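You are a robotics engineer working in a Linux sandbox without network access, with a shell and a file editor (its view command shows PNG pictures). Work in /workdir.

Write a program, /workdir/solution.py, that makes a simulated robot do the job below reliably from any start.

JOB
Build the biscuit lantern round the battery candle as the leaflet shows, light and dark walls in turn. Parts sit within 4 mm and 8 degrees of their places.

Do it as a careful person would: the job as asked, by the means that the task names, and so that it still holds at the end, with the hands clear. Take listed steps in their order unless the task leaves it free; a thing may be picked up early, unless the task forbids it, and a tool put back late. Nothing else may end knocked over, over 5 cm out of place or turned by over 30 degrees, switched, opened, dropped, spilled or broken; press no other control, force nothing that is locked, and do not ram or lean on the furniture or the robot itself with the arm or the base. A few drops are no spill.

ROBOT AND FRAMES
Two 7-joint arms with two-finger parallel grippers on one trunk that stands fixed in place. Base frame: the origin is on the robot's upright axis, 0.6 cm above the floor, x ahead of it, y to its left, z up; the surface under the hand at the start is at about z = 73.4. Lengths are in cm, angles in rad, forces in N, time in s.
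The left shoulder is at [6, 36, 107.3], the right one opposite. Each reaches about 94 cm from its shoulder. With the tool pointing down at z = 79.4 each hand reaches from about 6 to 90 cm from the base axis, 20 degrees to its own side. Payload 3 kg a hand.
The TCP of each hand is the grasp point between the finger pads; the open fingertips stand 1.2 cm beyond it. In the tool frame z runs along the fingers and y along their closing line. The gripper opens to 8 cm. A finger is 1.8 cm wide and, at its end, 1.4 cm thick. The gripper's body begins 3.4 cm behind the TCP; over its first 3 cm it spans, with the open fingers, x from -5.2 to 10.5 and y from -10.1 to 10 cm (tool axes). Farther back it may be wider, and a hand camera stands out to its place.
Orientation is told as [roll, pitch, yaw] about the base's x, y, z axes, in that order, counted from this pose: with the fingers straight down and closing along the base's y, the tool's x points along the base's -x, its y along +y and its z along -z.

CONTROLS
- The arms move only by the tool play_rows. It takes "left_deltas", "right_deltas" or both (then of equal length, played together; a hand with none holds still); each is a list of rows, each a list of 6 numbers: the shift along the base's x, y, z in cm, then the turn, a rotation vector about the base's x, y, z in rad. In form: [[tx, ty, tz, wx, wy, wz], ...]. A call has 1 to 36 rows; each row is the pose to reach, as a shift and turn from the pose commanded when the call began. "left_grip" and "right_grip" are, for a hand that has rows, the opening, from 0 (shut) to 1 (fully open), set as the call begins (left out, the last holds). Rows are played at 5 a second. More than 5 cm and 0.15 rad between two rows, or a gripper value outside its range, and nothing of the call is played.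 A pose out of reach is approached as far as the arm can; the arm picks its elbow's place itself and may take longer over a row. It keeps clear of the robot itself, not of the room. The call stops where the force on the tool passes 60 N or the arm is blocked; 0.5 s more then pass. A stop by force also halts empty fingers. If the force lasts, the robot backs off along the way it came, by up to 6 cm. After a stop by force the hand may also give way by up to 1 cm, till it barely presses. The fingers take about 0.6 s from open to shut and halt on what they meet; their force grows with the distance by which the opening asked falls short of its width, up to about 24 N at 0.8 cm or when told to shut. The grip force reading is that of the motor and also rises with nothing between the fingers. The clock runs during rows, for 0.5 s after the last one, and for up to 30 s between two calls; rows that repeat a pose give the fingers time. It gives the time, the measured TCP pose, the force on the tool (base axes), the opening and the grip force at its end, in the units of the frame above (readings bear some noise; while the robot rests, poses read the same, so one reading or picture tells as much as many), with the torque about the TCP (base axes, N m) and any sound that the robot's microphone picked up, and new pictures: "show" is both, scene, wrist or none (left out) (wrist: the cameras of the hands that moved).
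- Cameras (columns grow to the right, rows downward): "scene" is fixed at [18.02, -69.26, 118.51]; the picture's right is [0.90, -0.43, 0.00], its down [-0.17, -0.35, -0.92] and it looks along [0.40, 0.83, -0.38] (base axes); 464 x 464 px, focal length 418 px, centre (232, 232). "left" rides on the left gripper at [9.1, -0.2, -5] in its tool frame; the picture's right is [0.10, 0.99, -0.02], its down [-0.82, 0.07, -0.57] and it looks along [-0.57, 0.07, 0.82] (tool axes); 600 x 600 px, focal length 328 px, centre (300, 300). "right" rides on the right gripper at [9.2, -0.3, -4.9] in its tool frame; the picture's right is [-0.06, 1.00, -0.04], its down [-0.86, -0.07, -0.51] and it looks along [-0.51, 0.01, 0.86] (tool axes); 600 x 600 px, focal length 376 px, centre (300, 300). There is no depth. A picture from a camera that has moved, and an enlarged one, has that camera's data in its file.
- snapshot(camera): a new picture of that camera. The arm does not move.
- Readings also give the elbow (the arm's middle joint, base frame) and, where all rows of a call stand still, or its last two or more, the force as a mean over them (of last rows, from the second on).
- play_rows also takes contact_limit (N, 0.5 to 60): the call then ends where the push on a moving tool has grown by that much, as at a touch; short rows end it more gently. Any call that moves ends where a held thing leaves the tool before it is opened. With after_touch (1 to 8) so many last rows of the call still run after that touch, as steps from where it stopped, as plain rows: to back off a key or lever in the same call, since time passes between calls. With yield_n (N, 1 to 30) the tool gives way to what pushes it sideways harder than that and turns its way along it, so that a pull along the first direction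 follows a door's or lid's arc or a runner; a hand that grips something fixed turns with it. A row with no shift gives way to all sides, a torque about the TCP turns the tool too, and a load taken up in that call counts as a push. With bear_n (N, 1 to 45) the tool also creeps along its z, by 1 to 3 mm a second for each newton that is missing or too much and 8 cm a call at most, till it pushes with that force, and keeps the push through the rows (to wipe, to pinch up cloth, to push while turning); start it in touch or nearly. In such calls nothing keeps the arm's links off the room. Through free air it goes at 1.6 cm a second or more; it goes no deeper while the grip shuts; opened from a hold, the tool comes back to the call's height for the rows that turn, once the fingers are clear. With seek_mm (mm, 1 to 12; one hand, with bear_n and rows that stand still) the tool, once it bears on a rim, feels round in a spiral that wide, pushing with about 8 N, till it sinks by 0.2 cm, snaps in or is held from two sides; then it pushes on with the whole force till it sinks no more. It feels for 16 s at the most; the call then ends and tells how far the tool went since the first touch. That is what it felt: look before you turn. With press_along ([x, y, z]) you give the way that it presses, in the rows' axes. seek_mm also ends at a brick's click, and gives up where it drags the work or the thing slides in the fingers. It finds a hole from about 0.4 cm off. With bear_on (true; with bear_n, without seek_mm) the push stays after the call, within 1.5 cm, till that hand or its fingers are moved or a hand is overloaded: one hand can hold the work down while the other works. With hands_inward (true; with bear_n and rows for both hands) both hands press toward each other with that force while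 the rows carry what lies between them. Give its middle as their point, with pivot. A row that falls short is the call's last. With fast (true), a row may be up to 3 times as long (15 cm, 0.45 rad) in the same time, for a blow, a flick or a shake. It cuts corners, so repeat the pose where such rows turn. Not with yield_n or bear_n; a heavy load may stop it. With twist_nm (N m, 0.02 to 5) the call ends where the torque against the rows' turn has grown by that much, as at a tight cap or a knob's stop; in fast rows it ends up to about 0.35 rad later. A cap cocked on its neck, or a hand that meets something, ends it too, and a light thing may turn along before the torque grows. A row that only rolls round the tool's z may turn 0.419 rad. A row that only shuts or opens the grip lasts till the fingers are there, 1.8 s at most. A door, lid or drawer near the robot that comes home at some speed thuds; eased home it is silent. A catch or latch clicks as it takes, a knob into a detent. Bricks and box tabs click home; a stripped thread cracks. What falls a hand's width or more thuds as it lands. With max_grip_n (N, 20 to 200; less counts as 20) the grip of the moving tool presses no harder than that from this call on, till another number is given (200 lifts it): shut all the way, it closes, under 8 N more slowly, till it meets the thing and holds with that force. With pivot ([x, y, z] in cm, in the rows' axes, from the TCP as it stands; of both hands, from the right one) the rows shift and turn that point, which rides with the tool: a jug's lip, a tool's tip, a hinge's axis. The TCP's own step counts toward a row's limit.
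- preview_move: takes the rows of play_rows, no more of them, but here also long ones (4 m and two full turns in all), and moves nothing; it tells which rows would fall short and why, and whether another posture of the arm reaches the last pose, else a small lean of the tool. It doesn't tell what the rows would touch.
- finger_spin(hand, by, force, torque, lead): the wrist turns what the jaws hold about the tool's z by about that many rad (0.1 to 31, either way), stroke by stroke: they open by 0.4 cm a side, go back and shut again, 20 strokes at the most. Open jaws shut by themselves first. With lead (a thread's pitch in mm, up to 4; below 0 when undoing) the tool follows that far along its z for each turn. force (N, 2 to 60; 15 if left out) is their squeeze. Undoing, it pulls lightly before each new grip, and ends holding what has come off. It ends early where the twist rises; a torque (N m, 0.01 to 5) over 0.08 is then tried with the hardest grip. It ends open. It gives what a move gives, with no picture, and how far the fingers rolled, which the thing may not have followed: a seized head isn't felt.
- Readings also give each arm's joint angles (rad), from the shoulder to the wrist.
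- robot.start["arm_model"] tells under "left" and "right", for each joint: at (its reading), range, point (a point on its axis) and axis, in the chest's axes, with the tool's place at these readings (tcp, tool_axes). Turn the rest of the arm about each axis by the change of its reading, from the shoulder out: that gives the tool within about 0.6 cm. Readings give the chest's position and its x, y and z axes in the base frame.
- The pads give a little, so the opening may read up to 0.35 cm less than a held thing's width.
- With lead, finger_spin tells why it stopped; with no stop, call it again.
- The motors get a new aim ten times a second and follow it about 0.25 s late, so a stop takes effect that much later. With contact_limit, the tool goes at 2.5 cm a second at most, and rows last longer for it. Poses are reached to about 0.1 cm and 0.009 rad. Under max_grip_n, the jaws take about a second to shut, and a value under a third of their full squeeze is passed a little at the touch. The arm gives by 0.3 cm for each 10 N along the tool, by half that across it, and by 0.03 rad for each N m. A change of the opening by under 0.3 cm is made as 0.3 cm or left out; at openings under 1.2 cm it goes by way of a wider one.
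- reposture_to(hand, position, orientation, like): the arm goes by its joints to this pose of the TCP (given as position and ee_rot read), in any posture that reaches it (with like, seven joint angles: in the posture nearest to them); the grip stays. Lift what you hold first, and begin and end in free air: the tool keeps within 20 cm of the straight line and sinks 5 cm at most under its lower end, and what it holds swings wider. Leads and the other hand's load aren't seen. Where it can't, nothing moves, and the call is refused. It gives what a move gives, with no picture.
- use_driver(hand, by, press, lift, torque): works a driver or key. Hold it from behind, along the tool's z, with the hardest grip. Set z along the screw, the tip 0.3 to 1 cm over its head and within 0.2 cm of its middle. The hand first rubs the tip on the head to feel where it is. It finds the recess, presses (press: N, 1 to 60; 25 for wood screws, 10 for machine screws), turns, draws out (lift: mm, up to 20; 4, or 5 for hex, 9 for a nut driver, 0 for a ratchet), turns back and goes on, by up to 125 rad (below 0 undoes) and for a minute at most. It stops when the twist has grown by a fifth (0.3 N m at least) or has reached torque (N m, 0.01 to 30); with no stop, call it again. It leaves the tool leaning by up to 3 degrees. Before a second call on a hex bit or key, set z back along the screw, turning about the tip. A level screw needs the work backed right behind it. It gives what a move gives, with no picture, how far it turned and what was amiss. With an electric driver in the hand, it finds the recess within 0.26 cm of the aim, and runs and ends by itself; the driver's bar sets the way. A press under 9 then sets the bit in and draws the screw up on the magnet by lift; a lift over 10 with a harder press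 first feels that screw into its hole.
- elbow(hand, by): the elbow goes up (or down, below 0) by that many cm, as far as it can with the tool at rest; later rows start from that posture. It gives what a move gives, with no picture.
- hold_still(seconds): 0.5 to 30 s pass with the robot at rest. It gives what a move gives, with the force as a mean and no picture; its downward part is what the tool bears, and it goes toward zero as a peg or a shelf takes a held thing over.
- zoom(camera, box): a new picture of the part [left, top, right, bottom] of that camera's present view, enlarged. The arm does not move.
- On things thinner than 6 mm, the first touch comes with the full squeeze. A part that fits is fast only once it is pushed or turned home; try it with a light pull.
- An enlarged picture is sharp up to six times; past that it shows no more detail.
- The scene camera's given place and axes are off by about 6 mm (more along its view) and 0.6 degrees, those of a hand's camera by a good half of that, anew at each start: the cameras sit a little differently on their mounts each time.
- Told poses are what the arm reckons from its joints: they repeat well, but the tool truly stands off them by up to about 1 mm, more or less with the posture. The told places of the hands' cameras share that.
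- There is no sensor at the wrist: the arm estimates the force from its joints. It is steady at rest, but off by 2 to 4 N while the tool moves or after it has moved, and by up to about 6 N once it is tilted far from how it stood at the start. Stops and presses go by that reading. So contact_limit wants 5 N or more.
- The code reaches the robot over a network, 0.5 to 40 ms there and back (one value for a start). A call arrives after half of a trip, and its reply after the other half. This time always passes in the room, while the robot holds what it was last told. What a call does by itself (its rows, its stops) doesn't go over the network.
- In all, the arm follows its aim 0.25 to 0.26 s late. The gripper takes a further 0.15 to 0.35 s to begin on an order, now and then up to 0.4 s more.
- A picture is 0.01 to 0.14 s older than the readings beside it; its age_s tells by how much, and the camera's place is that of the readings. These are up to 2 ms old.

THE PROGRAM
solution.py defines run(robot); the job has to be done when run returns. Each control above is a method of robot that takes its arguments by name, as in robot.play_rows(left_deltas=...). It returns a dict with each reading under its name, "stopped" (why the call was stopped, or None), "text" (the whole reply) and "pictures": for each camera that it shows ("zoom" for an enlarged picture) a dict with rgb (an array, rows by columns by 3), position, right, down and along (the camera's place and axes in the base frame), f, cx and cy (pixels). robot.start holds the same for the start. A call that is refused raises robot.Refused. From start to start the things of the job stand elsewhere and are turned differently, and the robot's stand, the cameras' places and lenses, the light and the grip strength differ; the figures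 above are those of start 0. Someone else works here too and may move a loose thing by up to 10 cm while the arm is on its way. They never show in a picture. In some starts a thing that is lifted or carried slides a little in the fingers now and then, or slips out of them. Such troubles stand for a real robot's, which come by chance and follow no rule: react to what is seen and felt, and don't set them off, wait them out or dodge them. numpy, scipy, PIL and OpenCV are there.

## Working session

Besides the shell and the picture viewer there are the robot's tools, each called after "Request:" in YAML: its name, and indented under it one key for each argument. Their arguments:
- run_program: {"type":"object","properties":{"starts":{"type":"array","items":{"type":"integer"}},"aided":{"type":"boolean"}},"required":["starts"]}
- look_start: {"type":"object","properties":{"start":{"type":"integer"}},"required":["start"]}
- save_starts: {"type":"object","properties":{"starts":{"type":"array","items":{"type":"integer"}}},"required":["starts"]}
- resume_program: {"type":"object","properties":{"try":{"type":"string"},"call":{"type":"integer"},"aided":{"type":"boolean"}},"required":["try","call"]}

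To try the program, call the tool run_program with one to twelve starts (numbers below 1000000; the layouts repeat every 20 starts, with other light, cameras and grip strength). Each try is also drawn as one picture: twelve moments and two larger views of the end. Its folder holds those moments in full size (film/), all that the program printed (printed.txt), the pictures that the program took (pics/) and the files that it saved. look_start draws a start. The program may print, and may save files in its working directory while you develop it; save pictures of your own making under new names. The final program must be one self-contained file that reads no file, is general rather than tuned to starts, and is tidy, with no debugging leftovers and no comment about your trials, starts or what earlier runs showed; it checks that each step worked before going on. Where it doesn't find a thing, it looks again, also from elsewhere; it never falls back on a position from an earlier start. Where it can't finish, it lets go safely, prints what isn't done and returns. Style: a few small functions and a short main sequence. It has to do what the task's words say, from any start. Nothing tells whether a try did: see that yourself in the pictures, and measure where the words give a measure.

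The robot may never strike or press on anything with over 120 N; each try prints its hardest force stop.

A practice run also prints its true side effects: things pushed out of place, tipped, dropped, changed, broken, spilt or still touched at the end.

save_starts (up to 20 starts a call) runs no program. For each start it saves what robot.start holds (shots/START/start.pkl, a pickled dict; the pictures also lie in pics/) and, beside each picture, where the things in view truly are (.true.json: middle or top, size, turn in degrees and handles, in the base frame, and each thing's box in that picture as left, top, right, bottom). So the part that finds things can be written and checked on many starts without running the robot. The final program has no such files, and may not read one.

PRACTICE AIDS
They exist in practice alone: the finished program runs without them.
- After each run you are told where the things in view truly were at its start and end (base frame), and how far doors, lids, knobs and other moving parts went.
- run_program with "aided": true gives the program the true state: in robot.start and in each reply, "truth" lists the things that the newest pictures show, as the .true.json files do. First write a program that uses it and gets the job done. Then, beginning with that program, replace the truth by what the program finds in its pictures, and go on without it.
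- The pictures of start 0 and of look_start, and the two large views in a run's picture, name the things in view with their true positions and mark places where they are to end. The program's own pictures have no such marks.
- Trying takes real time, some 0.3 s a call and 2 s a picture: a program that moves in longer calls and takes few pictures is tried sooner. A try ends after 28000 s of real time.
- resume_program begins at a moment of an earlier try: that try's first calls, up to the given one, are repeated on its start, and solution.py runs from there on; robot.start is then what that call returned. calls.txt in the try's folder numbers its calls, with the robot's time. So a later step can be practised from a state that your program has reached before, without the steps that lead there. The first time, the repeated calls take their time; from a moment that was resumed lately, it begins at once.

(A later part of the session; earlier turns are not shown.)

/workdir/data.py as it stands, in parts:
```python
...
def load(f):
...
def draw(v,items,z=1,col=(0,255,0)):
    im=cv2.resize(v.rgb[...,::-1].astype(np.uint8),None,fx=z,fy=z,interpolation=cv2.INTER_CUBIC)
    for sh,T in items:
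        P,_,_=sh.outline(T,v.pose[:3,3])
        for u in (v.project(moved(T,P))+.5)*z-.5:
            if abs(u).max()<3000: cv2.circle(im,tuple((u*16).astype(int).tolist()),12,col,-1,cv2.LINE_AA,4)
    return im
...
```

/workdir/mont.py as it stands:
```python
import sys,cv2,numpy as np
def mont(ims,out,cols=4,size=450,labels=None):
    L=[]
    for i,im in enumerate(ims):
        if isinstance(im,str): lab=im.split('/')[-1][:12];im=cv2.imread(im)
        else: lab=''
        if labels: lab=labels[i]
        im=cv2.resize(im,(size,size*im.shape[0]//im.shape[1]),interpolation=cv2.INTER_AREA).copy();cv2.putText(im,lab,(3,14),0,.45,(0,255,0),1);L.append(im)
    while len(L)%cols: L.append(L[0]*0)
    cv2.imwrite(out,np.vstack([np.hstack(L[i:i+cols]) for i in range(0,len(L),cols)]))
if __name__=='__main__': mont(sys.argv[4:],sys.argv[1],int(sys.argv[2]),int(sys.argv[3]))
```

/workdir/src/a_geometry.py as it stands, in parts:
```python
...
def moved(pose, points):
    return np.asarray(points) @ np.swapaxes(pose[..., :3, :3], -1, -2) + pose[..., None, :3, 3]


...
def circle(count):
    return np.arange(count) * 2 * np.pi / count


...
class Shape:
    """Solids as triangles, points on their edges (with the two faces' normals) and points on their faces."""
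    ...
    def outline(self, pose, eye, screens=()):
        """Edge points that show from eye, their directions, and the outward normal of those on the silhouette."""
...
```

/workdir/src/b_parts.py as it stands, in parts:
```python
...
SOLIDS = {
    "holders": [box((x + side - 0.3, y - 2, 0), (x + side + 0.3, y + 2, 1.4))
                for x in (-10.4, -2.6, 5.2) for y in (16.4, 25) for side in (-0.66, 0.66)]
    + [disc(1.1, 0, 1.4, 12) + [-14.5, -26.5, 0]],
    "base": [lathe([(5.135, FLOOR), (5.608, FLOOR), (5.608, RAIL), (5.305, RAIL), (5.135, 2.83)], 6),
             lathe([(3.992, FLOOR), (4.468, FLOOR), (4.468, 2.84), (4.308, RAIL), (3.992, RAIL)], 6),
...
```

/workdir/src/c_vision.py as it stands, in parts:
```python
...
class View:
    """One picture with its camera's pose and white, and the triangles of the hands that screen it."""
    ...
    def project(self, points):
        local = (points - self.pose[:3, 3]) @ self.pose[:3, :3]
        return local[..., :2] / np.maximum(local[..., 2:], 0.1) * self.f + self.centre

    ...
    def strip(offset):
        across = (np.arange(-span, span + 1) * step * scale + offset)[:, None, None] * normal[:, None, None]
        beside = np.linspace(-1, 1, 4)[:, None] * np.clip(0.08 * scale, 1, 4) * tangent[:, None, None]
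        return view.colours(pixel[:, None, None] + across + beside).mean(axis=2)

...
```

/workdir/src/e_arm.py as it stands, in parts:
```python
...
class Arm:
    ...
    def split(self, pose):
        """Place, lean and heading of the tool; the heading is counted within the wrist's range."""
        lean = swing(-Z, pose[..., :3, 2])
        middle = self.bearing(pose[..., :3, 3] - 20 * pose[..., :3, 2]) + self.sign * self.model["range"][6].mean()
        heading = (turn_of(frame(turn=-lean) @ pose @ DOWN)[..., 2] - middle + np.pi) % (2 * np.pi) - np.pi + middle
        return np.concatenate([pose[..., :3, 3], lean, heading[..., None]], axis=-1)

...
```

Request:
run_program:
  starts: [200,203,207,201]

```text
start 200: the program ran to its end; ended at 821 s after 506 calls; force stops 0; side effects: none; picture: runs/009_start200/film.png
truly, at the start (base frame, cm): battery candle middle [51.1, -8.3, 76.4], turned 148.0 degrees; star wall middle [61.9, 33.8, 79.0], turned -96.0 degrees; arch wall middle [55.2, 32.8, 79.0], turned -93.0 degrees; star wall middle [70.6, 23.1, 79.0], turned -93.0 degrees; arch wall middle [52.6, 22.8, 79.0], turned 103.0 degrees; star wall middle [69.7, 34.0, 79.0], turned 82.0 degrees; arch wall middle [60.7, 21.3, 79.0], turned -75.0 degrees; lantern roof middle [69.7, -15.9, 77.9], turned -80.0 degrees; large ring biscuit middle [47.8, 8.9, 75.3], turned 8.0 degrees; small ring biscuit middle [42.5, -19.7, 74.9], turned -103.0 degrees; meringue dome middle [77.4, 0.8, 75.7], turned 79.0 degrees; cookie pack middle [52.2, -31.3, 75.2], turned -82.0 degrees; cookie pack middle [68.5, -31.1, 75.2], turned -93.0 degrees; cookie pack middle [57.6, -41.8, 75.2], turned -87.0 degrees; lantern base middle [64.3, 7.3,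 76.1], turned -93.0 degrees; wooden parts board middle [62.3, 7.4, 74.7], turned -93.0 degrees
truly, at the end (base frame, cm): battery candle middle [64.4, 7.5, 78.3], turned -164.0 degrees; star wall middle [61.9, 33.8, 79.0], turned -96.0 degrees; arch wall middle [55.2, 32.8, 79.0], turned -93.0 degrees; star wall middle [49.9, -2.2, 74.9], turned 27.0 degrees; arch wall middle [52.6, 22.8, 79.0], turned 103.0 degrees; star wall middle [69.7, 34.0, 79.0], turned 82.0 degrees; arch wall middle [60.7, 21.3, 79.0], turned -75.0 degrees; lantern roof middle [69.7, -15.9, 77.9], turned -80.0 degrees; large ring biscuit middle [47.8, 8.9, 75.3], turned 8.0 degrees; small ring biscuit middle [42.5, -19.7, 74.9], turned -104.0 degrees; meringue dome middle [77.4, 0.8, 75.7], turned 79.0 degrees; crescent topper middle [46.1, -17.2, 77.7], turned 38.0 degrees; cookie pack middle [45.9, -40.9, 75.2], turned -89.0 degrees; brown carton left bottom flap middle [43.7, -56.2, 74.5], turned to 0.0 degrees (shut 90.0, open 0.0); cookie pack middle [57.6, -41.8, 75.2], turned -87.0 degrees; cookie pack middle [52.2, -31.3, 75.2], turned -82.0 degrees
truly, parts that move: brown carton left bottom flap turns from 90 (shut) to 0 (open) degrees: 0 at the start, 0 to 0 on the way, 0 at the end; brown carton front bottom flap turns from 90 (shut) to 0 (open) degrees: 0 at the start, 0 to 0 on the way, 0 at the end
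Trouble: the star wall does not go into its seat
Trouble: the star wall does not go into its seat
Trouble: the star wall does not go into its seat
Trouble: the star wall does not go into its seat
Trouble: the star wall does not go into its seat
Trouble: the star wall does not go into its seat
Trouble: the right arm stopped: it fell short
Trouble: the star wall cannot be gripped where it is
Not done: star wall, star wall, star wall, arch wall, arch wall, arch wall, roof, large ring, small ring, dome, crescent (the star wall cannot be gripped where it is)

start 203: the program ran to its end; ended at 697 s after 421 calls; force stops 0; side effects: lantern wall2 broken; lantern wall3 is still touched; picture: runs/009_start203/film.png
truly, at the start (base frame, cm): battery candle middle [38.3, 35.5, 77.3], turned -114.0 degrees; star wall middle [43.0, 40.4, 79.9], turned 101.0 degrees; arch wall middle [44.3, 33.2, 79.9], turned -96.0 degrees; star wall middle [53.2, 40.7, 79.9], turned 96.0 degrees; arch wall middle [51.6, 31.4, 79.9], turned -100.0 degrees; star wall middle [63.0, 41.1, 79.9], turned 102.0 degrees; arch wall middle [59.2, 33.3, 79.9], turned 95.0 degrees; lantern roof middle [70.0, -7.4, 78.9], turned 63.0 degrees; large ring biscuit middle [71.5, 17.9, 76.2], turned 153.0 degrees; small ring biscuit middle [40.6, 2.4, 76.2], turned 42.0 degrees; meringue dome middle [45.2, 2.9, 76.7], turned 99.0 degrees; crescent topper middle [47.3, -8.9, 78.6], turned -103.0 degrees; folded teal t-shirt middle [52.5, 65.0, 77.3], turned -82.0 degrees; lantern base middle [58.4, 16.2, 77.1], turned -84.0 degrees; folded teal t-shirt middle [53.2, 64.3, 75.3], turned -85.0 degrees; wooden parts board middle [56.4, 16.0, 75.7], turned -84.0 degrees
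truly, at the end (base frame, cm): battery candle middle [58.3, 16.1, 79.2], turned 21.0 degrees; star wall middle [43.0, 40.4, 79.9], turned 101.0 degrees; arch wall middle [66.4, 2.8, 75.8], turned 145.0 degrees; star wall middle [45.8, 25.6, 76.4], turned 155.0 degrees; arch wall middle [41.8, 44.1, 103.8], turned -180.0 degrees; star wall middle [44.9, 23.9, 76.6], turned 159.0 degrees; arch wall middle [59.2, 33.3, 79.9], turned 95.0 degrees; lantern roof middle [70.0, -7.4, 78.9], turned 63.0 degrees; large ring biscuit middle [71.6, 17.9, 76.2], turned 153.0 degrees; small ring biscuit middle [40.6, 2.4, 76.2], turned 42.0 degrees; meringue dome middle [45.3, 2.9, 76.7], turned 99.0 degrees; crescent topper middle [47.3, -8.9, 78.6], turned -103.0 degrees; cookie pack middle [49.3, -35.2, 76.3], turned -88.0 degrees; brown carton left bottom flap middle [50.9, -48.5, 75.4], turned to 0.0 degrees (shut 90.0, open 0.0); brown carton front bottom flap middle [50.9, -52.0, 74.8], turned to 0.0 degrees (shut 90.0, open 0.0); brown carton left wall middle [59.4, -47.5, 75.4], turned to 2.0 degrees (shut 90.0, open 0.0)
truly, parts that move: brown carton left bottom flap turns from 90 (shut) to 0 (open) degrees: 0 at the start, 0 to 0 on the way, 0 at the end; brown carton left wall turns from 90 (shut) to 0 (open) degrees: 2 at the start, 2 to 2 on the way, 2 at the end; brown carton front bottom flap turns from 90 (shut) to 0 (open) degrees: 0 at the start, 0 to 0 on the way, 0 at the end
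Trouble: the star wall does not go into its seat
Trouble: the star wall does not go into its seat
Trouble: the grip on the star wall failed
Trouble: the star wall does not go into its seat
Trouble: the arch wall does not go into its seat
Trouble: the arch wall does not go into its seat
Not done: star wall, star wall, star wall, arch wall, arch wall, arch wall, roof, large ring, small ring, dome, crescent (the left arm stopped: it fell short)

start 207: the program ran to its end; ended at 830 s after 505 calls; force stops 0; side effects: none; picture: runs/009_start207/film.png
truly, at the start (base frame, cm): battery candle middle [55.1, -11.1, 76.0], turned -64.0 degrees; star wall middle [56.0, 36.5, 78.5], turned 98.0 degrees; arch wall middle [45.4, 29.6, 78.5], turned -81.0 degrees; star wall middle [59.7, 28.8, 78.5], turned -96.0 degrees; arch wall middle [46.8, 36.6, 78.5], turned -84.0 degrees; star wall middle [59.4, 36.8, 78.5], turned 93.0 degrees; arch wall middle [54.8, 30.9, 78.5], turned -82.0 degrees; lantern roof middle [69.3, -10.5, 77.4], turned 49.0 degrees; large ring biscuit middle [41.2, -0.2, 74.7], turned -79.0 degrees; small ring biscuit middle [71.9, 6.7, 75.0], turned -11.0 degrees; meringue dome middle [47.4, 22.3, 75.4], turned 103.0 degrees; crescent topper middle [45.1, -12.9, 77.2], turned -38.0 degrees; folded teal t-shirt middle [53.5, 63.2, 76.2], turned -83.0 degrees; folded teal t-shirt middle [54.2, 62.5, 74.2], turned -86.0 degrees; cookie pack middle [48.2, -25.9, 75.0], turned -91.0 degrees; lantern base middle [58.8, 14.4, 75.8], turned -84.0 degrees
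truly, at the end (base frame, cm): battery candle middle [58.9, 14.2, 77.7], turned -34.0 degrees; star wall middle [56.0, 36.5, 78.5], turned 98.0 degrees; arch wall middle [45.5, 29.6, 78.5], turned -81.0 degrees; star wall middle [45.9, 8.5, 78.5], turned -25.0 degrees; arch wall middle [46.8, 36.6, 78.5], turned -84.0 degrees; star wall middle [59.4, 36.8, 78.5], turned 93.0 degrees; arch wall middle [54.8, 30.9, 78.5], turned -82.0 degrees; lantern roof middle [69.3, -10.6, 77.4], turned 49.0 degrees; large ring biscuit middle [41.2, -0.2, 74.7], turned -79.0 degrees; small ring biscuit middle [71.9, 6.7, 75.0], turned -11.0 degrees; meringue dome middle [47.4, 22.3, 75.4], turned 103.0 degrees; crescent topper middle [45.2, -12.9, 77.2], turned -38.0 degrees; cookie pack middle [50.5, -34.8, 76.0], turned 90.0 degrees; brown carton left bottom flap middle [54.2, -47.6, 74.3], turned to 0.0 degrees (shut 90.0, open 0.0); brown carton front bottom flap middle [53.7, -51.1, 73.6], turned to 0.0 degrees (shut 90.0, open 0.0); cookie pack middle [48.2, -25.9, 75.0], turned -91.0 degrees
truly, parts that move: brown carton left bottom flap turns from 90 (shut) to 0 (open) degrees: 0 at the start, 0 to 0 on the way, 0 at the end; brown carton front bottom flap turns from 90 (shut) to 0 (open) degrees: 0 at the start, 0 to 0 on the way, 0 at the end
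Trouble: the star wall does not go into its seat
Trouble: the star wall does not go into its seat
Trouble: the left arm stopped: stopped in row 4 (left hand): the held thing left the tool; the commanded pose is now the measured one
Trouble: the star wall has moved
Trouble: the star wall does not go into its seat
Trouble: the star wall does not go into its seat
Trouble: the star wall does not go into its seat
Trouble: the star wall does not go into its seat
Not done: star wall, star wall, star wall, arch wall, arch wall, arch wall, roof, large ring, small ring, dome, crescent (the star wall does not go into its seat)

start 201: the program ran to its end; ended at 691 s after 378 calls; force stops 0; side effects: none; picture: runs/009_start201/film.png
truly, at the start (base frame, cm): battery candle middle [79.8, 9.3, 77.7], turned -36.0 degrees; star wall middle [59.9, 33.1, 80.3], turned 85.0 degrees; arch wall middle [66.7, 43.7, 80.3], turned 85.0 degrees; star wall middle [63.7, 37.2, 80.3], turned 80.0 degrees; arch wall middle [55.3, 41.1, 80.3], turned 107.0 degrees; star wall middle [70.2, 44.2, 80.3], turned 81.0 degrees; arch wall middle [73.5, 35.8, 80.3], turned 94.0 degrees; lantern roof middle [79.9, -3.2, 79.2], turned -10.0 degrees; large ring biscuit middle [64.8, 1.9, 76.6], turned 51.0 degrees; small ring biscuit middle [52.5, 9.4, 76.6], turned 43.0 degrees; meringue dome middle [51.4, 15.8, 77.1], turned -40.0 degrees; crescent topper middle [54.9, -9.5, 79.0], turned -3.0 degrees; cookie pack middle [62.3, -18.0, 76.7], turned -96.0 degrees; lantern base middle [69.0, 19.4, 77.4], turned -86.0 degrees; cookie pack middle [55.3, -28.8, 77.3], turned -10.0 degrees; wooden parts board middle [67.0, 19.3, 76.1], turned -86.0 degrees
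truly, at the end (base frame, cm): battery candle middle [69.0, 19.3, 79.6], turned -8.0 degrees; star wall middle [74.1, 43.0, 77.1], turned -107.0 degrees; arch wall middle [62.9, 44.2, 77.1], turned 85.0 degrees; star wall middle [55.3, 0.7, 80.3], turned -26.0 degrees; arch wall middle [55.3, 41.1, 80.3], turned 107.0 degrees; star wall middle [63.2, 49.6, 76.3], turned 79.0 degrees; arch wall middle [73.5, 35.8, 80.3], turned 94.0 degrees; lantern roof middle [79.9, -3.2, 79.2], turned -10.0 degrees; large ring biscuit middle [64.8, 1.9, 76.6], turned 51.0 degrees; small ring biscuit middle [52.5, 9.4, 76.6], turned 43.0 degrees; meringue dome middle [51.4, 15.8, 77.1], turned -40.0 degrees; crescent topper middle [54.9, -9.5, 79.0], turned -3.0 degrees; brown carton back bottom flap middle [51.2, -56.8, 76.1], turned to 0.0 degrees (shut 90.0, open 0.0); brown carton front bottom flap middle [57.6, -43.3, 75.2], turned to 0.0 degrees (shut 90.0, open 0.0); cookie pack middle [55.3, -28.8, 77.3], turned -10.0 degrees; brown carton left bottom flap middle [59.4, -40.3, 75.8], turned to 0.0 degrees (shut 90.0, open 0.0)
truly, parts that move: brown carton back bottom flap turns from 90 (shut) to 0 (open) degrees: 0 at the start, 0 to 0 on the way, 0 at the end; brown carton front bottom flap turns from 90 (shut) to 0 (open) degrees: 0 at the start, 0 to 0 on the way, 0 at the end; brown carton left bottom flap turns from 90 (shut) to 0 (open) degrees: 0 at the start, 0 to 0 on the way, 0 at the end
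Trouble: the candle has moved
Trouble: the star wall does not go into its seat
Trouble: the star wall does not go into its seat
Trouble: the star wall cannot be gripped where it is
Trouble: the star wall cannot be gripped where it is
Trouble: the star wall cannot be gripped where it is
Trouble: the star wall cannot be gripped where it is
Trouble: the star wall cannot be gripped where it is
Trouble: the star wall cannot be gripped where it is
Not done: star wall, star wall, star wall, arch wall, arch wall, arch wall, roof, large ring, small ring, dome, crescent (the star wall cannot be gripped where it is)
```

```bash
cd /workdir && head -45 runs/009_start200/log.txt | cut -c1-230; tail -qn1 runs/009*/log.txt; grep -h -B7 -A2 "left the tool" runs/009_start207/log.txt | cut -c1-250|head -14; head -14 runs/009_start201/log.txt | cut -c1-420
```

```text
  57.0 c31 base [64.28 7.28 74.73 | 0.0 0.0 -3.1] 0.9964079601931237 [array([242.63, 246.62, 228.47]), array([237.9 , 239.74, 221.16])]
  84.7 c48 survey#0 [('candl', 51.1, -8.3, 76.5, 0), ('large', 47.8, 9.0, 75.3, 0), ('star ', 69.7, 34.0, 79.1, 0), ('roof', 69.7, -15.9, 78.0, 0), ('star ', 61.9, 33.8, 79.1, 0), ('arch ', 55.1, 32.7, 79.1, 0), ('arch ', 60.7, 21
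 101.1 c52    fit#1 candle q0.88 col0.77 n1 [-0.00 -0.00 -0.06 | 0.6 0.2 -0.9] 
 101.1 c52 plan candle cost 0.28 right [51.12 -8.27 77.    0.01 -0.    0.    0.42] [64.28  7.28 78.84  0.    0.   -0.    1.26] 1.8s
 111.0 c56    fit#2 candle q0.89 col0.70 n1 [-0.01 -0.02 0.01 | -0.0 -0.1 -0.0] 
 111.0 c56    fit#3 candle q0.89 col0.72 n1 [0.01 0.01 -0.00 | -0.0 -0.0 0.1] 
 113.5 c57   play right {'contact_limit': 12} miss [0.00 -0.01 -0.02 | -0.1 -0.2 -0.1] gap 4.6 F [ 0.   0.2 -0.6] 
 115.1 c58   play right {} miss [0.00 -0.01 -0.02 | -0.1 -0.2 -0.1] gap 3.46 F [ 0.   0.2 -0.6] 
 120.1 c63    fit#4 base q0.87 col0.74 n1 [-0.02 0.02 -0.01 | 0.0 -0.0 0.1] 
 120.1 c63    fit#5 candle q0.78 col0.53 n1 [-0.02 -0.03 0.04 | -0.6 0.1 0.0] 
 120.1 c63   slip [0.03 0.01 -0.04 | 0.1 0.6 -0.0]
 121.8 c66    fit#6 base q0.85 col0.70 n1 [-0.01 0.02 -0.01 | -0.0 -0.0 -0.2] 
 121.8 c66    fit#7 candle q0.79 col0.53 n1 [-0.00 0.00 -0.01 | -0.1 -0.1 -0.0] 
 121.8 c66   slip [-0.00 0.01 0.01 | 0.1 0.1 0.0]
 124.9 c68   play right {'contact_limit': 8} miss [-0.06 -0.00 -0.18 | 0.1 0.1 0.0] gap 3.46 F [ 0.  -0.8  3.5] 
 128.7 c72    fit#8 base q0.86 col0.76 n1 [0.01 -0.02 -0.01 | -0.0 -0.0 -0.0] 
 128.7 c72    fit#9 candle q0.90 col0.68 n1 [0.03 0.08 0.13 | -0.1 -0.0 0.2] 
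 128.7 c72 SEATED candle [0.08 0.04 0.13 | -0.1 0.0 0.2]
 141.7 c78    fit#10 star wall q0.89 col0.75 n1 [0.03 -0.02 -0.04 | 0.0 0.1 0.1] 
 141.7 c78 plan star wall cost -0.08 left [70.66 23.12 82.42 -0.    0.    0.   -1.63] [59.46  7.56 84.28 -0.   -0.    0.   -0.06] 0.1s
 150.3 c82    fit#11 star wall q0.82 col0.56 n1 [-0.01 -0.05 0.01 | 0.1 -0.1 0.1] 
 150.3 c82    fit#12 star wall q0.87 col0.64 n1 [0.01 0.05 0.01 | -0.1 0.0 -0.1] 
 152.5 c83   play left {'contact_limit': 12} miss [-0.01 0.01 -0.02 | 0.1 0.1 0.2] gap 1.58 F [0.8 0.3 0.7] 
 153.6 c84   play left {} miss [-0.01 0.01 -0.01 | 0.1 0.1 0.2] gap 0.55 F [1.4 0.2 1.2] 
 159.8 c89    fit#13 base q0.88 col0.77 n1 [0.03 -0.00 0.05 | -0.0 0.0 0.1] 
 159.8 c89    fit#14 star wall q0.81 col0.38 n1 [-0.13 0.02 0.04 | -0.3 0.4 -0.8] 
 159.8 c89   slip [0.11 0.03 -0.04 | 0.3 0.4 0.8]
 161.7 c92    fit#15 base q0.87 col0.67 n1 [-0.01 0.01 -0.00 | -0.0 0.0 0.0] 
 161.7 c92    fit#16 star wall q0.78 col0.36 n1 [-0.02 0.00 0.07 | -0.1 -2.4 -0.2] 
 161.7 c92   slip [0.16 0.01 -0.07 | 0.1 -2.4 0.2]
 164.6 c94   play left {'contact_limit': 8} miss [0.03 -0.04 -1.30 | -0.2 -0.2 -0.1] gap 0.55 F [0.1 0.  1.7] stopped in row 5 (left hand): the force on the tool changed by as much as was asked; the commanded pose now lies on the 
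 166.7 c98    fit#17 base q0.86 col0.65 n1 [-0.00 -0.02 0.01 | -0.0 0.0 0.1] 
 166.7 c98    fit#18 star wall q0.75 col0.39 n1 [-0.11 0.00 0.06 | 0.0 1.6 -0.4] 
 166.7 c98   slip [0.01 -0.00 -0.05 | 0.0 1.6 0.4]
 169.7 c100   play left {'contact_limit': 8} miss [-0.08 -0.00 -1.30 | 0.1 0.2 -0.0] gap 0.55 F [ 0.1 -1.2  3. ] stopped in row 6 (left hand): the force on the tool changed by as much as was asked; the commanded pose now lies on t
 171.8 c104    fit#19 base q0.86 col0.65 n1 [0.01 0.01 -0.01 | 0.0 0.0 -0.2] 
 171.8 c104    fit#20 star wall q0.78 col0.37 n1 [0.03 0.00 -0.04 | 0.1 0.1 0.1] 
 171.8 c104   slip [-0.03 -0.00 0.04 | -0.1 0.1 -0.1]
 174.7 c106   play left {'contact_limit': 8} miss [0.04 -0.01 -1.29 | -0.1 -0.1 0.2] gap 0.55 F [ 0.3 -0.8  2.7] stopped in row 5 (left hand): the force on the tool changed by as much as was asked; the commanded pose now lies on t
 176.7 c110    fit#21 base q0.85 col0.67 n1 [-0.00 -0.01 0.01 | -0.0 0.0 -0.0] 
 176.7 c110    fit#22 star wall q0.81 col0.38 n1 [-0.02 -0.00 -0.01 | -0.0 -0.2 0.0] 
 176.7 c110   slip [0.02 0.00 0.01 | 0.0 -0.2 -0.0]
 179.7 c112   play left {'contact_limit': 8} miss [-0.06 0.01 -1.26 | 0.1 0.2 -0.4] gap 0.55 F [0.5 1.1 2.2] stopped in row 5 (left hand): the force on the tool changed by as much as was asked; the commanded pose now lies on the r
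 180.6 c113 TROUBLE the star wall does not go into its seat
 186.7 c115   play left {'contact_limit': 8} miss [0.05 -0.03 -0.05 | 0.0 -0.1 0.1] gap 0.55 F [-1.7  0.3  3.3] 
 820.7 c506 real 908.4716165065765 cpu 99.348639915
 691.5 c378 real 704.7389855384827 cpu 120.559147096
 696.9 c421 real 770.0907561779022 cpu 96.558218214
 830.3 c505 real 861.2552964687347 cpu 97.162075586
 320.9 c202 survey#37 [('dome', 47.4, 22.3, 75.4, 1), ('arch ', 46.7, 36.6, 78.5, 0), ('large', 41.2, -0.2, 74.6, 20), ('star ', 59.4, 36.9, 78.5, 0), ('small', 72.0, 6.7, 74.9, 0), ('star ', 56.0, 36.5, 78.5, 0), ('roof', 69.4, -10.6, 77.4, 0), ('ar
 340.8 c207    fit#38 star wall q0.76 col0.65 n1 [0.02 0.10 0.06 | 0.8 -0.4 0.2] 
 340.8 c207 plan star wall cost 0.01 left [45.68  8.44 81.72  0.02 -0.01  0.   -0.42] [61.45 10.74 83.31 -0.   -0.    0.   -0.94] 0.2s
 349.2 c211    fit#39 star wall q0.92 col0.49 n1 [-0.01 -0.02 -0.00 | 0.4 -0.2 0.9] 
 349.2 c211    fit#40 star wall q0.82 col0.55 n1 [0.00 0.00 -0.03 | -0.2 0.1 -0.1] 
 351.5 c212   play left {'contact_limit': 12} miss [-0.02 0.03 -0.02 | -0.0 0.1 -0.0] gap 1.55 F [-0.4 -0.2  0.2] 
 352.6 c213   play left {} miss [-0.03 0.02 -0.02 | -0.0 0.1 -0.0] gap 0.53 F [-0.4 -0.2  0.1] 
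 355.8 c216   play left {} miss [7.26 -14.30 0.09 | -1.3 0.1 -30.5] gap 0.0 F [0.9 0.1 0.1] stopped in row 4 (left hand): the held thing left the tool; the commanded pose is now the measured one
 355.8 c216 TROUBLE the left arm stopped: stopped in row 4 (left hand): the held thing left the tool; the commanded pose is now the measured one
 385.3 c236 survey#41 [('star ', 47.7, 12.9, 74.7, 89), ('large', 41.2, -0.3, 74.8, 21), ('dome', 47.4, 22.3, 75.5, 1), ('star ', 56.0, 36.5, 78.5, 0), ('small', 72.0, 6.7, 75.0, 1), ('arch ', 45.5, 29.6, 78.5, 0), ('star ', 59.4, 36.8, 78.6, 0), ('a
 405.6 c241    fit#42 star wall q0.91 col0.49 n1 [-0.00 0.03 0.03 | -0.1 0.2 0.1] 
  61.0 c31 base [69.03 19.38 76.04 | 0.0 0.0 3.5] 0.991823641581583 [array([189.86, 194.26, 182.31]), array([180.22, 181.54, 175.73])]
  88.8 c48 survey#0 [('candl', 79.8, 9.3, 77.9, 1), ('dome', 51.4, 15.8, 77.1, 1), ('small', 52.5, 9.4, 76.6, 0), ('roof', 80.0, -3.2, 79.3, 0), ('large', 64.8, 1.9, 76.6, 1), ('star ', 63.8, 37.2, 80.4, 0), ('arch ', 55.4, 41.2, 80.4, 0), ('star ', 60.0, 33.1, 80.4, 0), ('cresc', 54.9, -9.5, 79.1, 0), ('star ', 70.2, 44.2, 80.4, 0), ('arch ', 66.8, 43.7, 80.4, 0), ('arch ', 73.5, 35.8, 80.4, 0)]  []
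 111.0 c53    fit#1 candle q0.89 col0.79 n1 [-0.01 0.04 -0.13 | -0.5 1.5 0.2] 
 111.0 c53 plan candle cost 0.29 left [79.81  9.31 78.28 -0.   -0.    0.   -0.46] [69.03 19.38 80.13 -0.   -0.    0.    0.06] 0.8s
 118.7 c57    fit#2 candle q0.07 col0.02 n1 [0.06 0.02 0.00 | -0.0 0.0 -0.0] FAIL
 118.7 c57 TROUBLE the candle has moved
 148.1 c77 survey#3 [('dome', 51.4, 15.8, 77.2, 0), ('candl', 75.4, 9.1, 77.9, 1), ('small', 52.4, 9.4, 76.7, 1), ('large', 64.8, 1.9, 76.7, 1), ('star ', 59.9, 33.1, 80.4, 0), ('cresc', 54.8, -9.5, 79.1, 0), ('roof', 79.9, -3.2, 79.3, 0), ('star ', 70.2, 44.3, 80.4, 0), ('star ', 63.7, 37.2, 80.4, 0), ('arch ', 55.3, 41.1, 80.4, 0), ('arch ', 73.4, 35.8, 80.4, 0), ('arch ', 66.7, 43.7, 80.4, 0)]  []
 168.9 c82    fit#4 candle q0.87 col0.78 n1 [0.11 0.02 -0.15 | -0.1 1.6 0.2] 
 168.9 c82 plan candle cost 0.28 left [75.52  9.08 78.27 -0.01 -0.01  0.   -0.46] [69.03 19.38 80.13  0.    0.   -0.    0.06] 1.0s
 176.9 c86    fit#5 candle q0.91 col0.65 n1 [0.03 -0.01 0.03 | -0.0 -0.2 -0.1] 
 176.9 c86    fit#6 candle q0.89 col0.69 n1 [-0.03 0.01 0.02 | -0.0 -0.0 -0.1] 
 179.4 c87   play left {'contact_limit': 12} miss [0.01 0.04 -0.01 | -0.1 -0.1 0.2] gap 4.61 F [ 0.4 -0.4  2.4] 
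 181.0 c88   play left {} miss [-0.04 0.04 -0.03 | -0.1 -0.1 0.1] gap 3.41 F [ 0.5 -0.2  2.4] 
 185.5 c93    fit#7 base q0.87 col0.73 n1 [-0.00 -0.03 -0.05 | 0.0 -0.0 -0.0] 
```

```bash
cd /workdir && cat > sv.py <<'E'
import sys,re
# short view of a log: plans, troubles, walls in surveys
for l in open(sys.argv[1]):
    if 'survey#' in l: print(l[:22],re.findall(r"\('(?:%s)[^)]*\)"%(sys.argv[2] if sys.argv[2:] else 'star|arch'),l),l[l.rindex(')]')+2:].strip())
    elif re.search('plan|TROUBLE|SEATED|FAIL|SOUND',l) and 'None' not in l: print(l.rstrip()[:170])
E
python3 sv.py runs/009_start203/log.txt | tr -d "'\"" | head -40; python3 sv.py runs/009_start201/log.txt | tr -d "'\"" | sed -n 7,16p
```

```text
  87.5 c48 survey#0 [( [(arch , 44.3, 33.1, 80.0, 0), (star , 53.2, 40.6, 79.9, 0), (star , 63.0, 41.0, 79.9, 0), (star , 43.0, 40.3, 80.0, 0), (arch , 51.6, 31.3, 79.9, 0), (arch , 59.2, 33.2, 80.0, 0)] []
 106.9 c53 plan candle cost 1.10 left [38.24 35.5  78.    0.12 -0.33  0.   -2.77] [58.28 16.15 79.75  0.14  0.32 -0.   -0.41] 0.3s
 149.6 c79 SEATED candle [-0.11 -0.09 -0.02 | -0.3 0.2 0.4]
 162.2 c85 plan star wall cost -0.23 left [53.16 40.6  83.37  0.   -0.01  0.   -1.45] [53.64 15.3  85.03 -0.   -0.    0.    0.1 ] 0.1s
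 204.8 c120 TROUBLE the star wall does not go into its seat
 245.1 c144 survey#25  [(arch , 44.3, 33.2, 80.0, 0), (star , 43.0, 40.3, 80.0, 0), (star , 62.9, 41.1, 80.0, 0), (arch , 51.6, 31.4, 79.9, 0), (arch , 59.2, 33.2, 80.0, 0), (star , 43.5, 21.5, 80.0, 0)] []
 259.8 c148 plan star wall cost -0.13 left [43.51 21.36 83.34  0.02 -0.01  0.   -0.44] [53.64 15.71 85.13 -0.   -0.    0.    0.11] 0.2s
 298.6 c183 TROUBLE the star wall does not go into its seat
 336.1 c207 survey#39  [(star , 45.7, 25.6, 76.3, 96), (star , 63.0, 41.1, 80.0, 0), (arch , 51.6, 31.4, 80.0, 0), (star , 43.0, 40.3, 80.0, 0), (arch , 44.3, 33.1, 80.0, 0), (arch , 59.2, 33.3, 80.0, 0)] []
 361.4 c215 plan star wall cost 4.70 left [44.46 22.84 77.37  0.63 -0.28  0.   -2.02] [55.48 -8.22 83.   -0.95 -0.1   0.   -1.46] 0.0s
 376.5 c223 TROUBLE the grip on the star wall failed
 407.9 c243 survey#44  [(star , 70.8, -9.2, 76.8, 89), (arch , 44.3, 33.2, 80.0, 0), (star , 43.0, 40.3, 80.0, 0), (star , 63.0, 41.1, 80.0, 0), (arch , 51.6, 31.4, 80.0, 0), (arch , 59.2, 33.3, 80.0, 0)] []
 430.1 c248 plan star wall cost -0.25 left [63.07 41.05 83.35 -0.   -0.    0.   -1.36] [53.57 15.67 85.19 -0.   -0.    0.    0.11] 0.1s
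 471.5 c283 TROUBLE the star wall does not go into its seat
 511.6 c307 survey#58  [(star , 44.9, 24.0, 76.5, 82), (star , 43.0, 40.3, 80.0, 0), (arch , 44.3, 33.2, 80.0, 0), (arch , 59.2, 33.3, 80.0, 0), (arch , 51.6, 31.4, 80.0, 0)] MISSING [star wall]
 527.7 c311 plan star wall cost 3.91 left [46.08 26.86 77.32 -0.44  0.19  0.    1.2 ] [53.54 15.94 84.98 -0.95 -0.11  0.   -1.46] 0.0s
 534.8 c315 plan arch wall cost -0.20 left [44.34 33.21 83.36  0.    0.   -0.    1.48] [69.66  5.93 83.4   0.    0.   -0.   -0.41] 0.1s
 576.7 c350 TROUBLE the arch wall does not go into its seat
 615.9 c374 survey#68  [(star , 43.1, 40.3, 80.0, 0), (star , 45.0, 23.9, 76.5, 82), (arch , 51.7, 31.5, 80.0, 0), (arch , 59.3, 33.2, 80.0, 0)] MISSING [star wall, arch wall]
 638.6 c379 plan star wall cost 3.84 left [46.09 26.86 77.29 -0.44  0.18  0.    1.2 ] [53.55 15.83 84.97 -0.95 -0.11  0.   -1.46] 0.0s
 645.7 c383 plan arch wall cost -0.19 left [51.69 31.41 83.38 -0.   -0.    0.    1.4 ] [69.66  5.93 83.4   0.   -0.    0.   -0.41] 0.2s
 687.4 c418 TROUBLE the arch wall does not go into its seat
 688.9 c419 TROUBLE the left arm stopped: it fell short
 194.0 c102 SEATED candle [0.02 -0.01 0.10 | -0.1 -0.5 -0.1]
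 206.5 c108 plan star wall cost -0.00 left [59.99 33.12 83.68 -0.    0.    0.    1.49] [64.29 19.06 85.51  0.   -0.    0.    0.06] 0.1s
 246.6 c143 TROUBLE the star wall does not go into its seat
 277.1 c163 survey#26  [(star , 63.8, 37.2, 80.3, 0), (star , 70.2, 44.2, 80.4, 0), (arch , 55.3, 41.1, 80.3, 0), (arch , 66.8, 43.8, 80.3, 0), (arch , 73.5, 35.7, 80.3, 0)] MISSING [star wall]
 290.2 c164 SOUND [heard: thud]
 293.8 c167 plan star wall cost -0.23 left [63.74 37.19 83.68 -0.   -0.    0.    1.4 ] [64.34 19.06 85.5   0.   -0.    0.    0.06] 0.1s
 333.0 c202 TROUBLE the star wall does not go into its seat
 374.7 c226 survey#40  [(star , 63.3, 49.7, 76.3, 89), (arch , 55.4, 41.1, 80.3, 0), (star , 74.1, 43.0, 76.9, 99), (arch , 62.9, 44.3, 77.2, 83), (arch , 73.5, 35.7, 80.3, 0), (star , 62.0, 50.0, 76.3, 90)] []
 406.4 c235 TROUBLE the star wall cannot be gripped where it is
 432.9 c254 survey#43  [(star , 63.3, 49.7, 76.3, 90), (arch , 55.3, 41.2, 80.4, 0), (arch , 73.5, 35.8, 80.4, 0), (star , 74.2, 43.0, 76.8, 99), (arch , 62.9, 44.2, 77.0, 83), (star , 61.9, 50.0, 76.4, 89)] []
```

View /workdir/runs/009_start203/film.png

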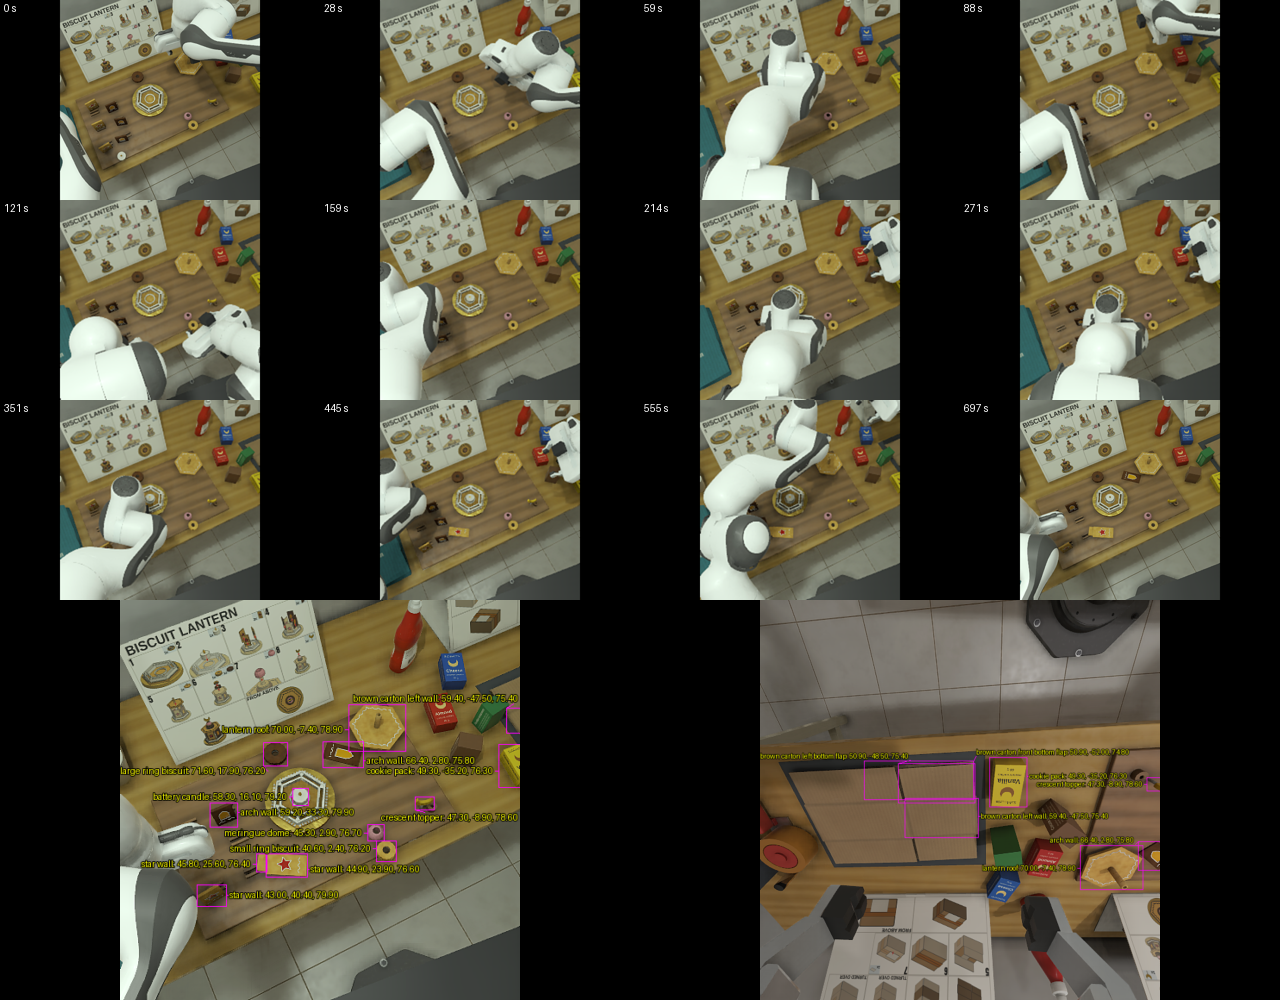

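```bash
cd /workdir && sed -n '143,150p;164,165p' runs/009_start201/calls.txt | cut -c1-260; grep -A3 "c143 TR" runs/009_start201/log.txt | cut -c1-250;  grep -A32 "c315 plan" runs/009_start203/log.txt | cut -c1-200 | grep -v base; grep -A1 "c183 TR\|c283 TR" runs/009_start203/log.txt | cut -c1-250; grep -B3 "c223 TR" runs/009_start203/log.txt | cut -c1-250;
```

```text
143 246.6 s play_rows
144 248.3 s play_rows
145 249.8 s play_rows
146 252.5 s play_rows
147 256.6 s play_rows
148 256.6 s zoom
149 259.1 s play_rows
150 259.1 s zoom
164 290.2 s play_rows
165 290.2 s zoom
 246.6 c143 TROUBLE the star wall does not go into its seat
 277.1 c163 survey#26 [('small', 52.5, 9.4, 76.7, 0), ('dome', 51.4, 15.9, 77.0, 1), ('roof', 79.9, -3.2, 79.3, 0), ('star ', 63.8, 37.2, 80.3, 0), ('cresc', 54.9, -9.5, 79.1, 0), ('large', 64.8, 1.9, 76.7, 2), ('star ', 70.2, 44.2, 80.4, 0), ('arch 
 290.2 c164 SOUND ['heard: thud']
 293.8 c167    fit#27 star wall q0.77 col0.69 n1 [-0.01 -0.05 -0.05 | -0.0 -0.1 0.5] 
 534.8 c315 plan arch wall cost -0.20 left [44.34 33.21 83.36  0.    0.   -0.    1.48] [69.66  5.93 83.4   0.    0.   -0.   -0.41] 0.1s
 544.3 c319    fit#61 arch wall q0.94 col0.30 n1 [-0.05 0.04 -0.01 | -0.1 -0.1 -0.1] 
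 544.3 c319    fit#62 arch wall q0.86 col0.49 n1 [0.03 -0.03 0.02 | 0.1 -0.1 -0.2] 
 546.6 c320   play left {'contact_limit': 12} miss [0.03 0.01 -0.01 | -0.1 0.0 0.2] gap 1.63 F [1.5 0.1 0.5] 
 547.7 c321   play left {} miss [0.03 0.01 -0.01 | -0.1 0.0 0.2] gap 0.37 F [1.6 0.2 0.5] 
 554.6 c326    fit#63 arch wall q0.68 col0.12 n12 [-0.07 -0.05 0.18 | 0.2 0.2 0.5] 
 554.6 c326   slip [0.03 -0.08 -0.18 | -0.1 0.3 -0.5]
 558.4 c329    fit#64 arch wall q0.65 col0.17 n12 [-0.03 0.01 0.12 | 0.1 0.3 0.0] 
 558.4 c329   slip [0.01 -0.01 -0.12 | -0.0 0.3 -0.0]
 561.2 c331   play left {'contact_limit': 8} miss [-0.01 0.05 -0.42 | 0.1 0.3 0.1] gap 0.35 F [-1.3  1.8  8.8] 
 563.2 c335    fit#65 arch wall q0.66 col0.15 n12 [0.00 -0.00 0.02 | 0.1 0.1 0.0] 
 563.2 c335   slip [-0.01 -0.00 -0.02 | -0.0 0.1 -0.0]
 566.2 c337   play left {'contact_limit': 8} miss [-0.06 0.01 -0.43 | 0.1 0.4 0.1] gap 0.35 F [1.7 1.7 1. ] stopped in row 3 (left hand): the force on the tool changed by as much as was asked; the com
 568.0 c341    fit#66 arch wall q0.67 col0.18 n12 [0.00 -0.00 -0.02 | -0.1 -0.1 0.0] 
 568.0 c341   slip [0.01 0.00 0.02 | 0.0 -0.2 -0.0]
 571.1 c343   play left {'contact_limit': 8} miss [0.03 -0.04 -0.44 | 0.1 -0.3 -0.4] gap 0.35 F [1.6 0.6 2. ] stopped in row 3 (left hand): the force on the tool changed by as much as was asked; the c
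 573.0 c347    fit#67 arch wall q0.65 col0.19 n12 [0.01 -0.00 -0.01 | 0.2 0.3 -0.0] 
 573.0 c347   slip [-0.02 -0.00 0.01 | -0.0 0.3 0.0]
 576.0 c349   play left {'contact_limit': 8} miss [0.04 0.01 -0.41 | -0.3 0.2 0.4] gap 0.35 F [ 1.1 -0.2  2.2] stopped in row 3 (left hand): the force on the tool changed by as much as was asked; the 
 576.7 c350 TROUBLE the arch wall does not go into its seat
 579.6 c352   play left {'contact_limit': 8} miss [-0.05 -0.08 -0.33 | 0.1 -0.1 -0.0] gap 0.35 F [1.  0.  7.7] 
 615.9 c374 survey#68 [('small', 40.6, 2.4, 76.3, 2), ('roof', 69.9, -7.4, 78.8, 0), ('star ', 43.1, 40.3, 80.0, 0), ('star ', 45.0, 23.9, 76.5, 82), ('dome', 45.2, 2.9, 76.7, 2), ('arch ', 51.7, 31.5
 638.6 c379    fit#69 star wall q0.79 col0.69 n1 [0.03 0.07 0.18 | 1.4 2.9 0.4] 
 638.6 c379 plan star wall None 0.0s
 638.6 c379 plan star wall cost 3.84 left [46.09 26.86 77.29 -0.44  0.18  0.    1.2 ] [53.55 15.83 84.97 -0.95 -0.11  0.   -1.46] 0.0s
 645.7 c383    fit#70 arch wall q0.83 col0.71 n1 [0.02 -0.05 0.00 | -0.1 -0.1 -0.0] 
 645.7 c383 plan arch wall cost -0.19 left [51.69 31.41 83.38 -0.   -0.    0.    1.4 ] [69.66  5.93 83.4   0.   -0.    0.   -0.41] 0.2s
 656.1 c387    fit#71 arch wall q0.93 col0.29 n1 [-0.07 0.02 -0.01 | 0.0 -0.0 -0.4] 
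 656.1 c387    fit#72 arch wall q0.84 col0.51 n1 [0.04 -0.01 0.05 | -0.1 -0.1 -0.3] 
 658.4 c388   play left {'contact_limit': 12} miss [0.00 0.09 -0.01 | 0.1 -0.0 0.2] gap 1.61 F [-0.4  2.3  2. ] 
 659.5 c389   play left {} miss [0.00 0.08 -0.01 | 0.1 -0.0 0.2] gap 0.42 F [-0.4  2.3  1.9] 
 665.9 c394    fit#73 arch wall q0.67 col0.14 n12 [-0.04 0.01 0.36 | 0.2 0.6 0.9] 
 665.9 c394   slip [0.00 -0.01 -0.36 | 0.0 0.6 -0.9]
 298.6 c183 TROUBLE the star wall does not go into its seat
 304.3 c185   play left {'contact_limit': 8} miss [-0.05 0.04 -0.04 | -0.1 -0.1 -0.1] gap 0.42 F [0.9 0.8 0.7] 
--
 471.5 c283 TROUBLE the star wall does not go into its seat
 478.4 c285   play left {'contact_limit': 8} miss [-0.17 0.02 -0.06 | -0.1 0.1 -0.2] gap 0.44 F [1.6 1.  1.4] stopped in row 15 (left hand): the force on the tool changed by as much as was asked; the commanded pose now lies on the row's line, as far 
 370.8 c219    fit#43 star wall q0.76 col0.70 n1 [0.02 0.03 -0.01 | 0.2 -0.1 -0.1] 
 372.6 c220   play left {'contact_limit': 12} miss [-0.02 -0.02 0.03 | -0.1 -0.0 -0.0] gap 5.5 F [ 1.  -0.9  3.9] 
 374.6 c221   play left {} miss [-0.01 -0.02 0.00 | -0.1 -0.0 -0.0] gap 3.39 F [ 1.4 -0.1  2.7] 
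 376.5 c223 TROUBLE the grip on the star wall failed
```

```bash
cd /workdir
cat > show.py <<'E'
from data import *
def openrun(run,start):
    d=pickle.load(open(f'runs/{int(run):03d}_start{start}/log.pkl','rb'))
    d['SH']={k:Shape(*[g*d['s'] for g in v]) for k,v in SOLIDS.items()}
    def view(i):
        v=d['V'][i];return View(dict(v,rgb=cv2.imdecode(v['jpg'],1)[...,::-1]),v['pose'],v['white'],v['screens'])
    d['view']=view;return d
def overlay(v,sh,T,screens,size=480):
    P=moved(T,sh.outline(T,v.pose[:3,3],v.screens+screens)[0]);u=v.project(moved(T,sh.corners))
    c=np.clip((u.min(0)+u.max(0))/2,0,600);h=min(np.ptp(u,axis=0).max()*.7+15,300);k=size/2/h
    im=cv2.warpAffine((v.rgb[...,::-1]/255)**.75*255,np.array([[k,0,size/2-k*c[0]],[0,k,size/2-k*c[1]]]),(size,size)).astype(np.uint8)
    for p in (v.project(P)-c)*k+size/2:
        if abs(p).max()<3000: cv2.circle(im,tuple((p*16).astype(int).tolist()),8,(0,255,0),-1,cv2.LINE_AA,4)
    return im
if __name__=='__main__':
    ims=[];lab=[]
    for a in sys.argv[1:]:
        if ':' in a: d=openrun(*a.split(':'));nm=a;continue
        r=d['R'][int(a)]
        for i in r['views']:
            v=d['view'](i)
            if r['kind']=='survey': ims.append(draw(v,[(d['SH'][k],T) for k,T in r['others'][2:]]))
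            else: ims.append(overlay(v,d['SH'][r['kind']],r['after'],[moved(T,d['SH'][k].triangles) for k,T in r['others']]))
            lab.append(f"{nm} #{a} {r['kind']} {r.get('q',0):.2f}")
    mont(ims,'v/a.jpg',min(4,len(ims)),400,lab)
E
python3 show.py 9:203 63 9:200 14 16 5 
```

```text
(no output)
```

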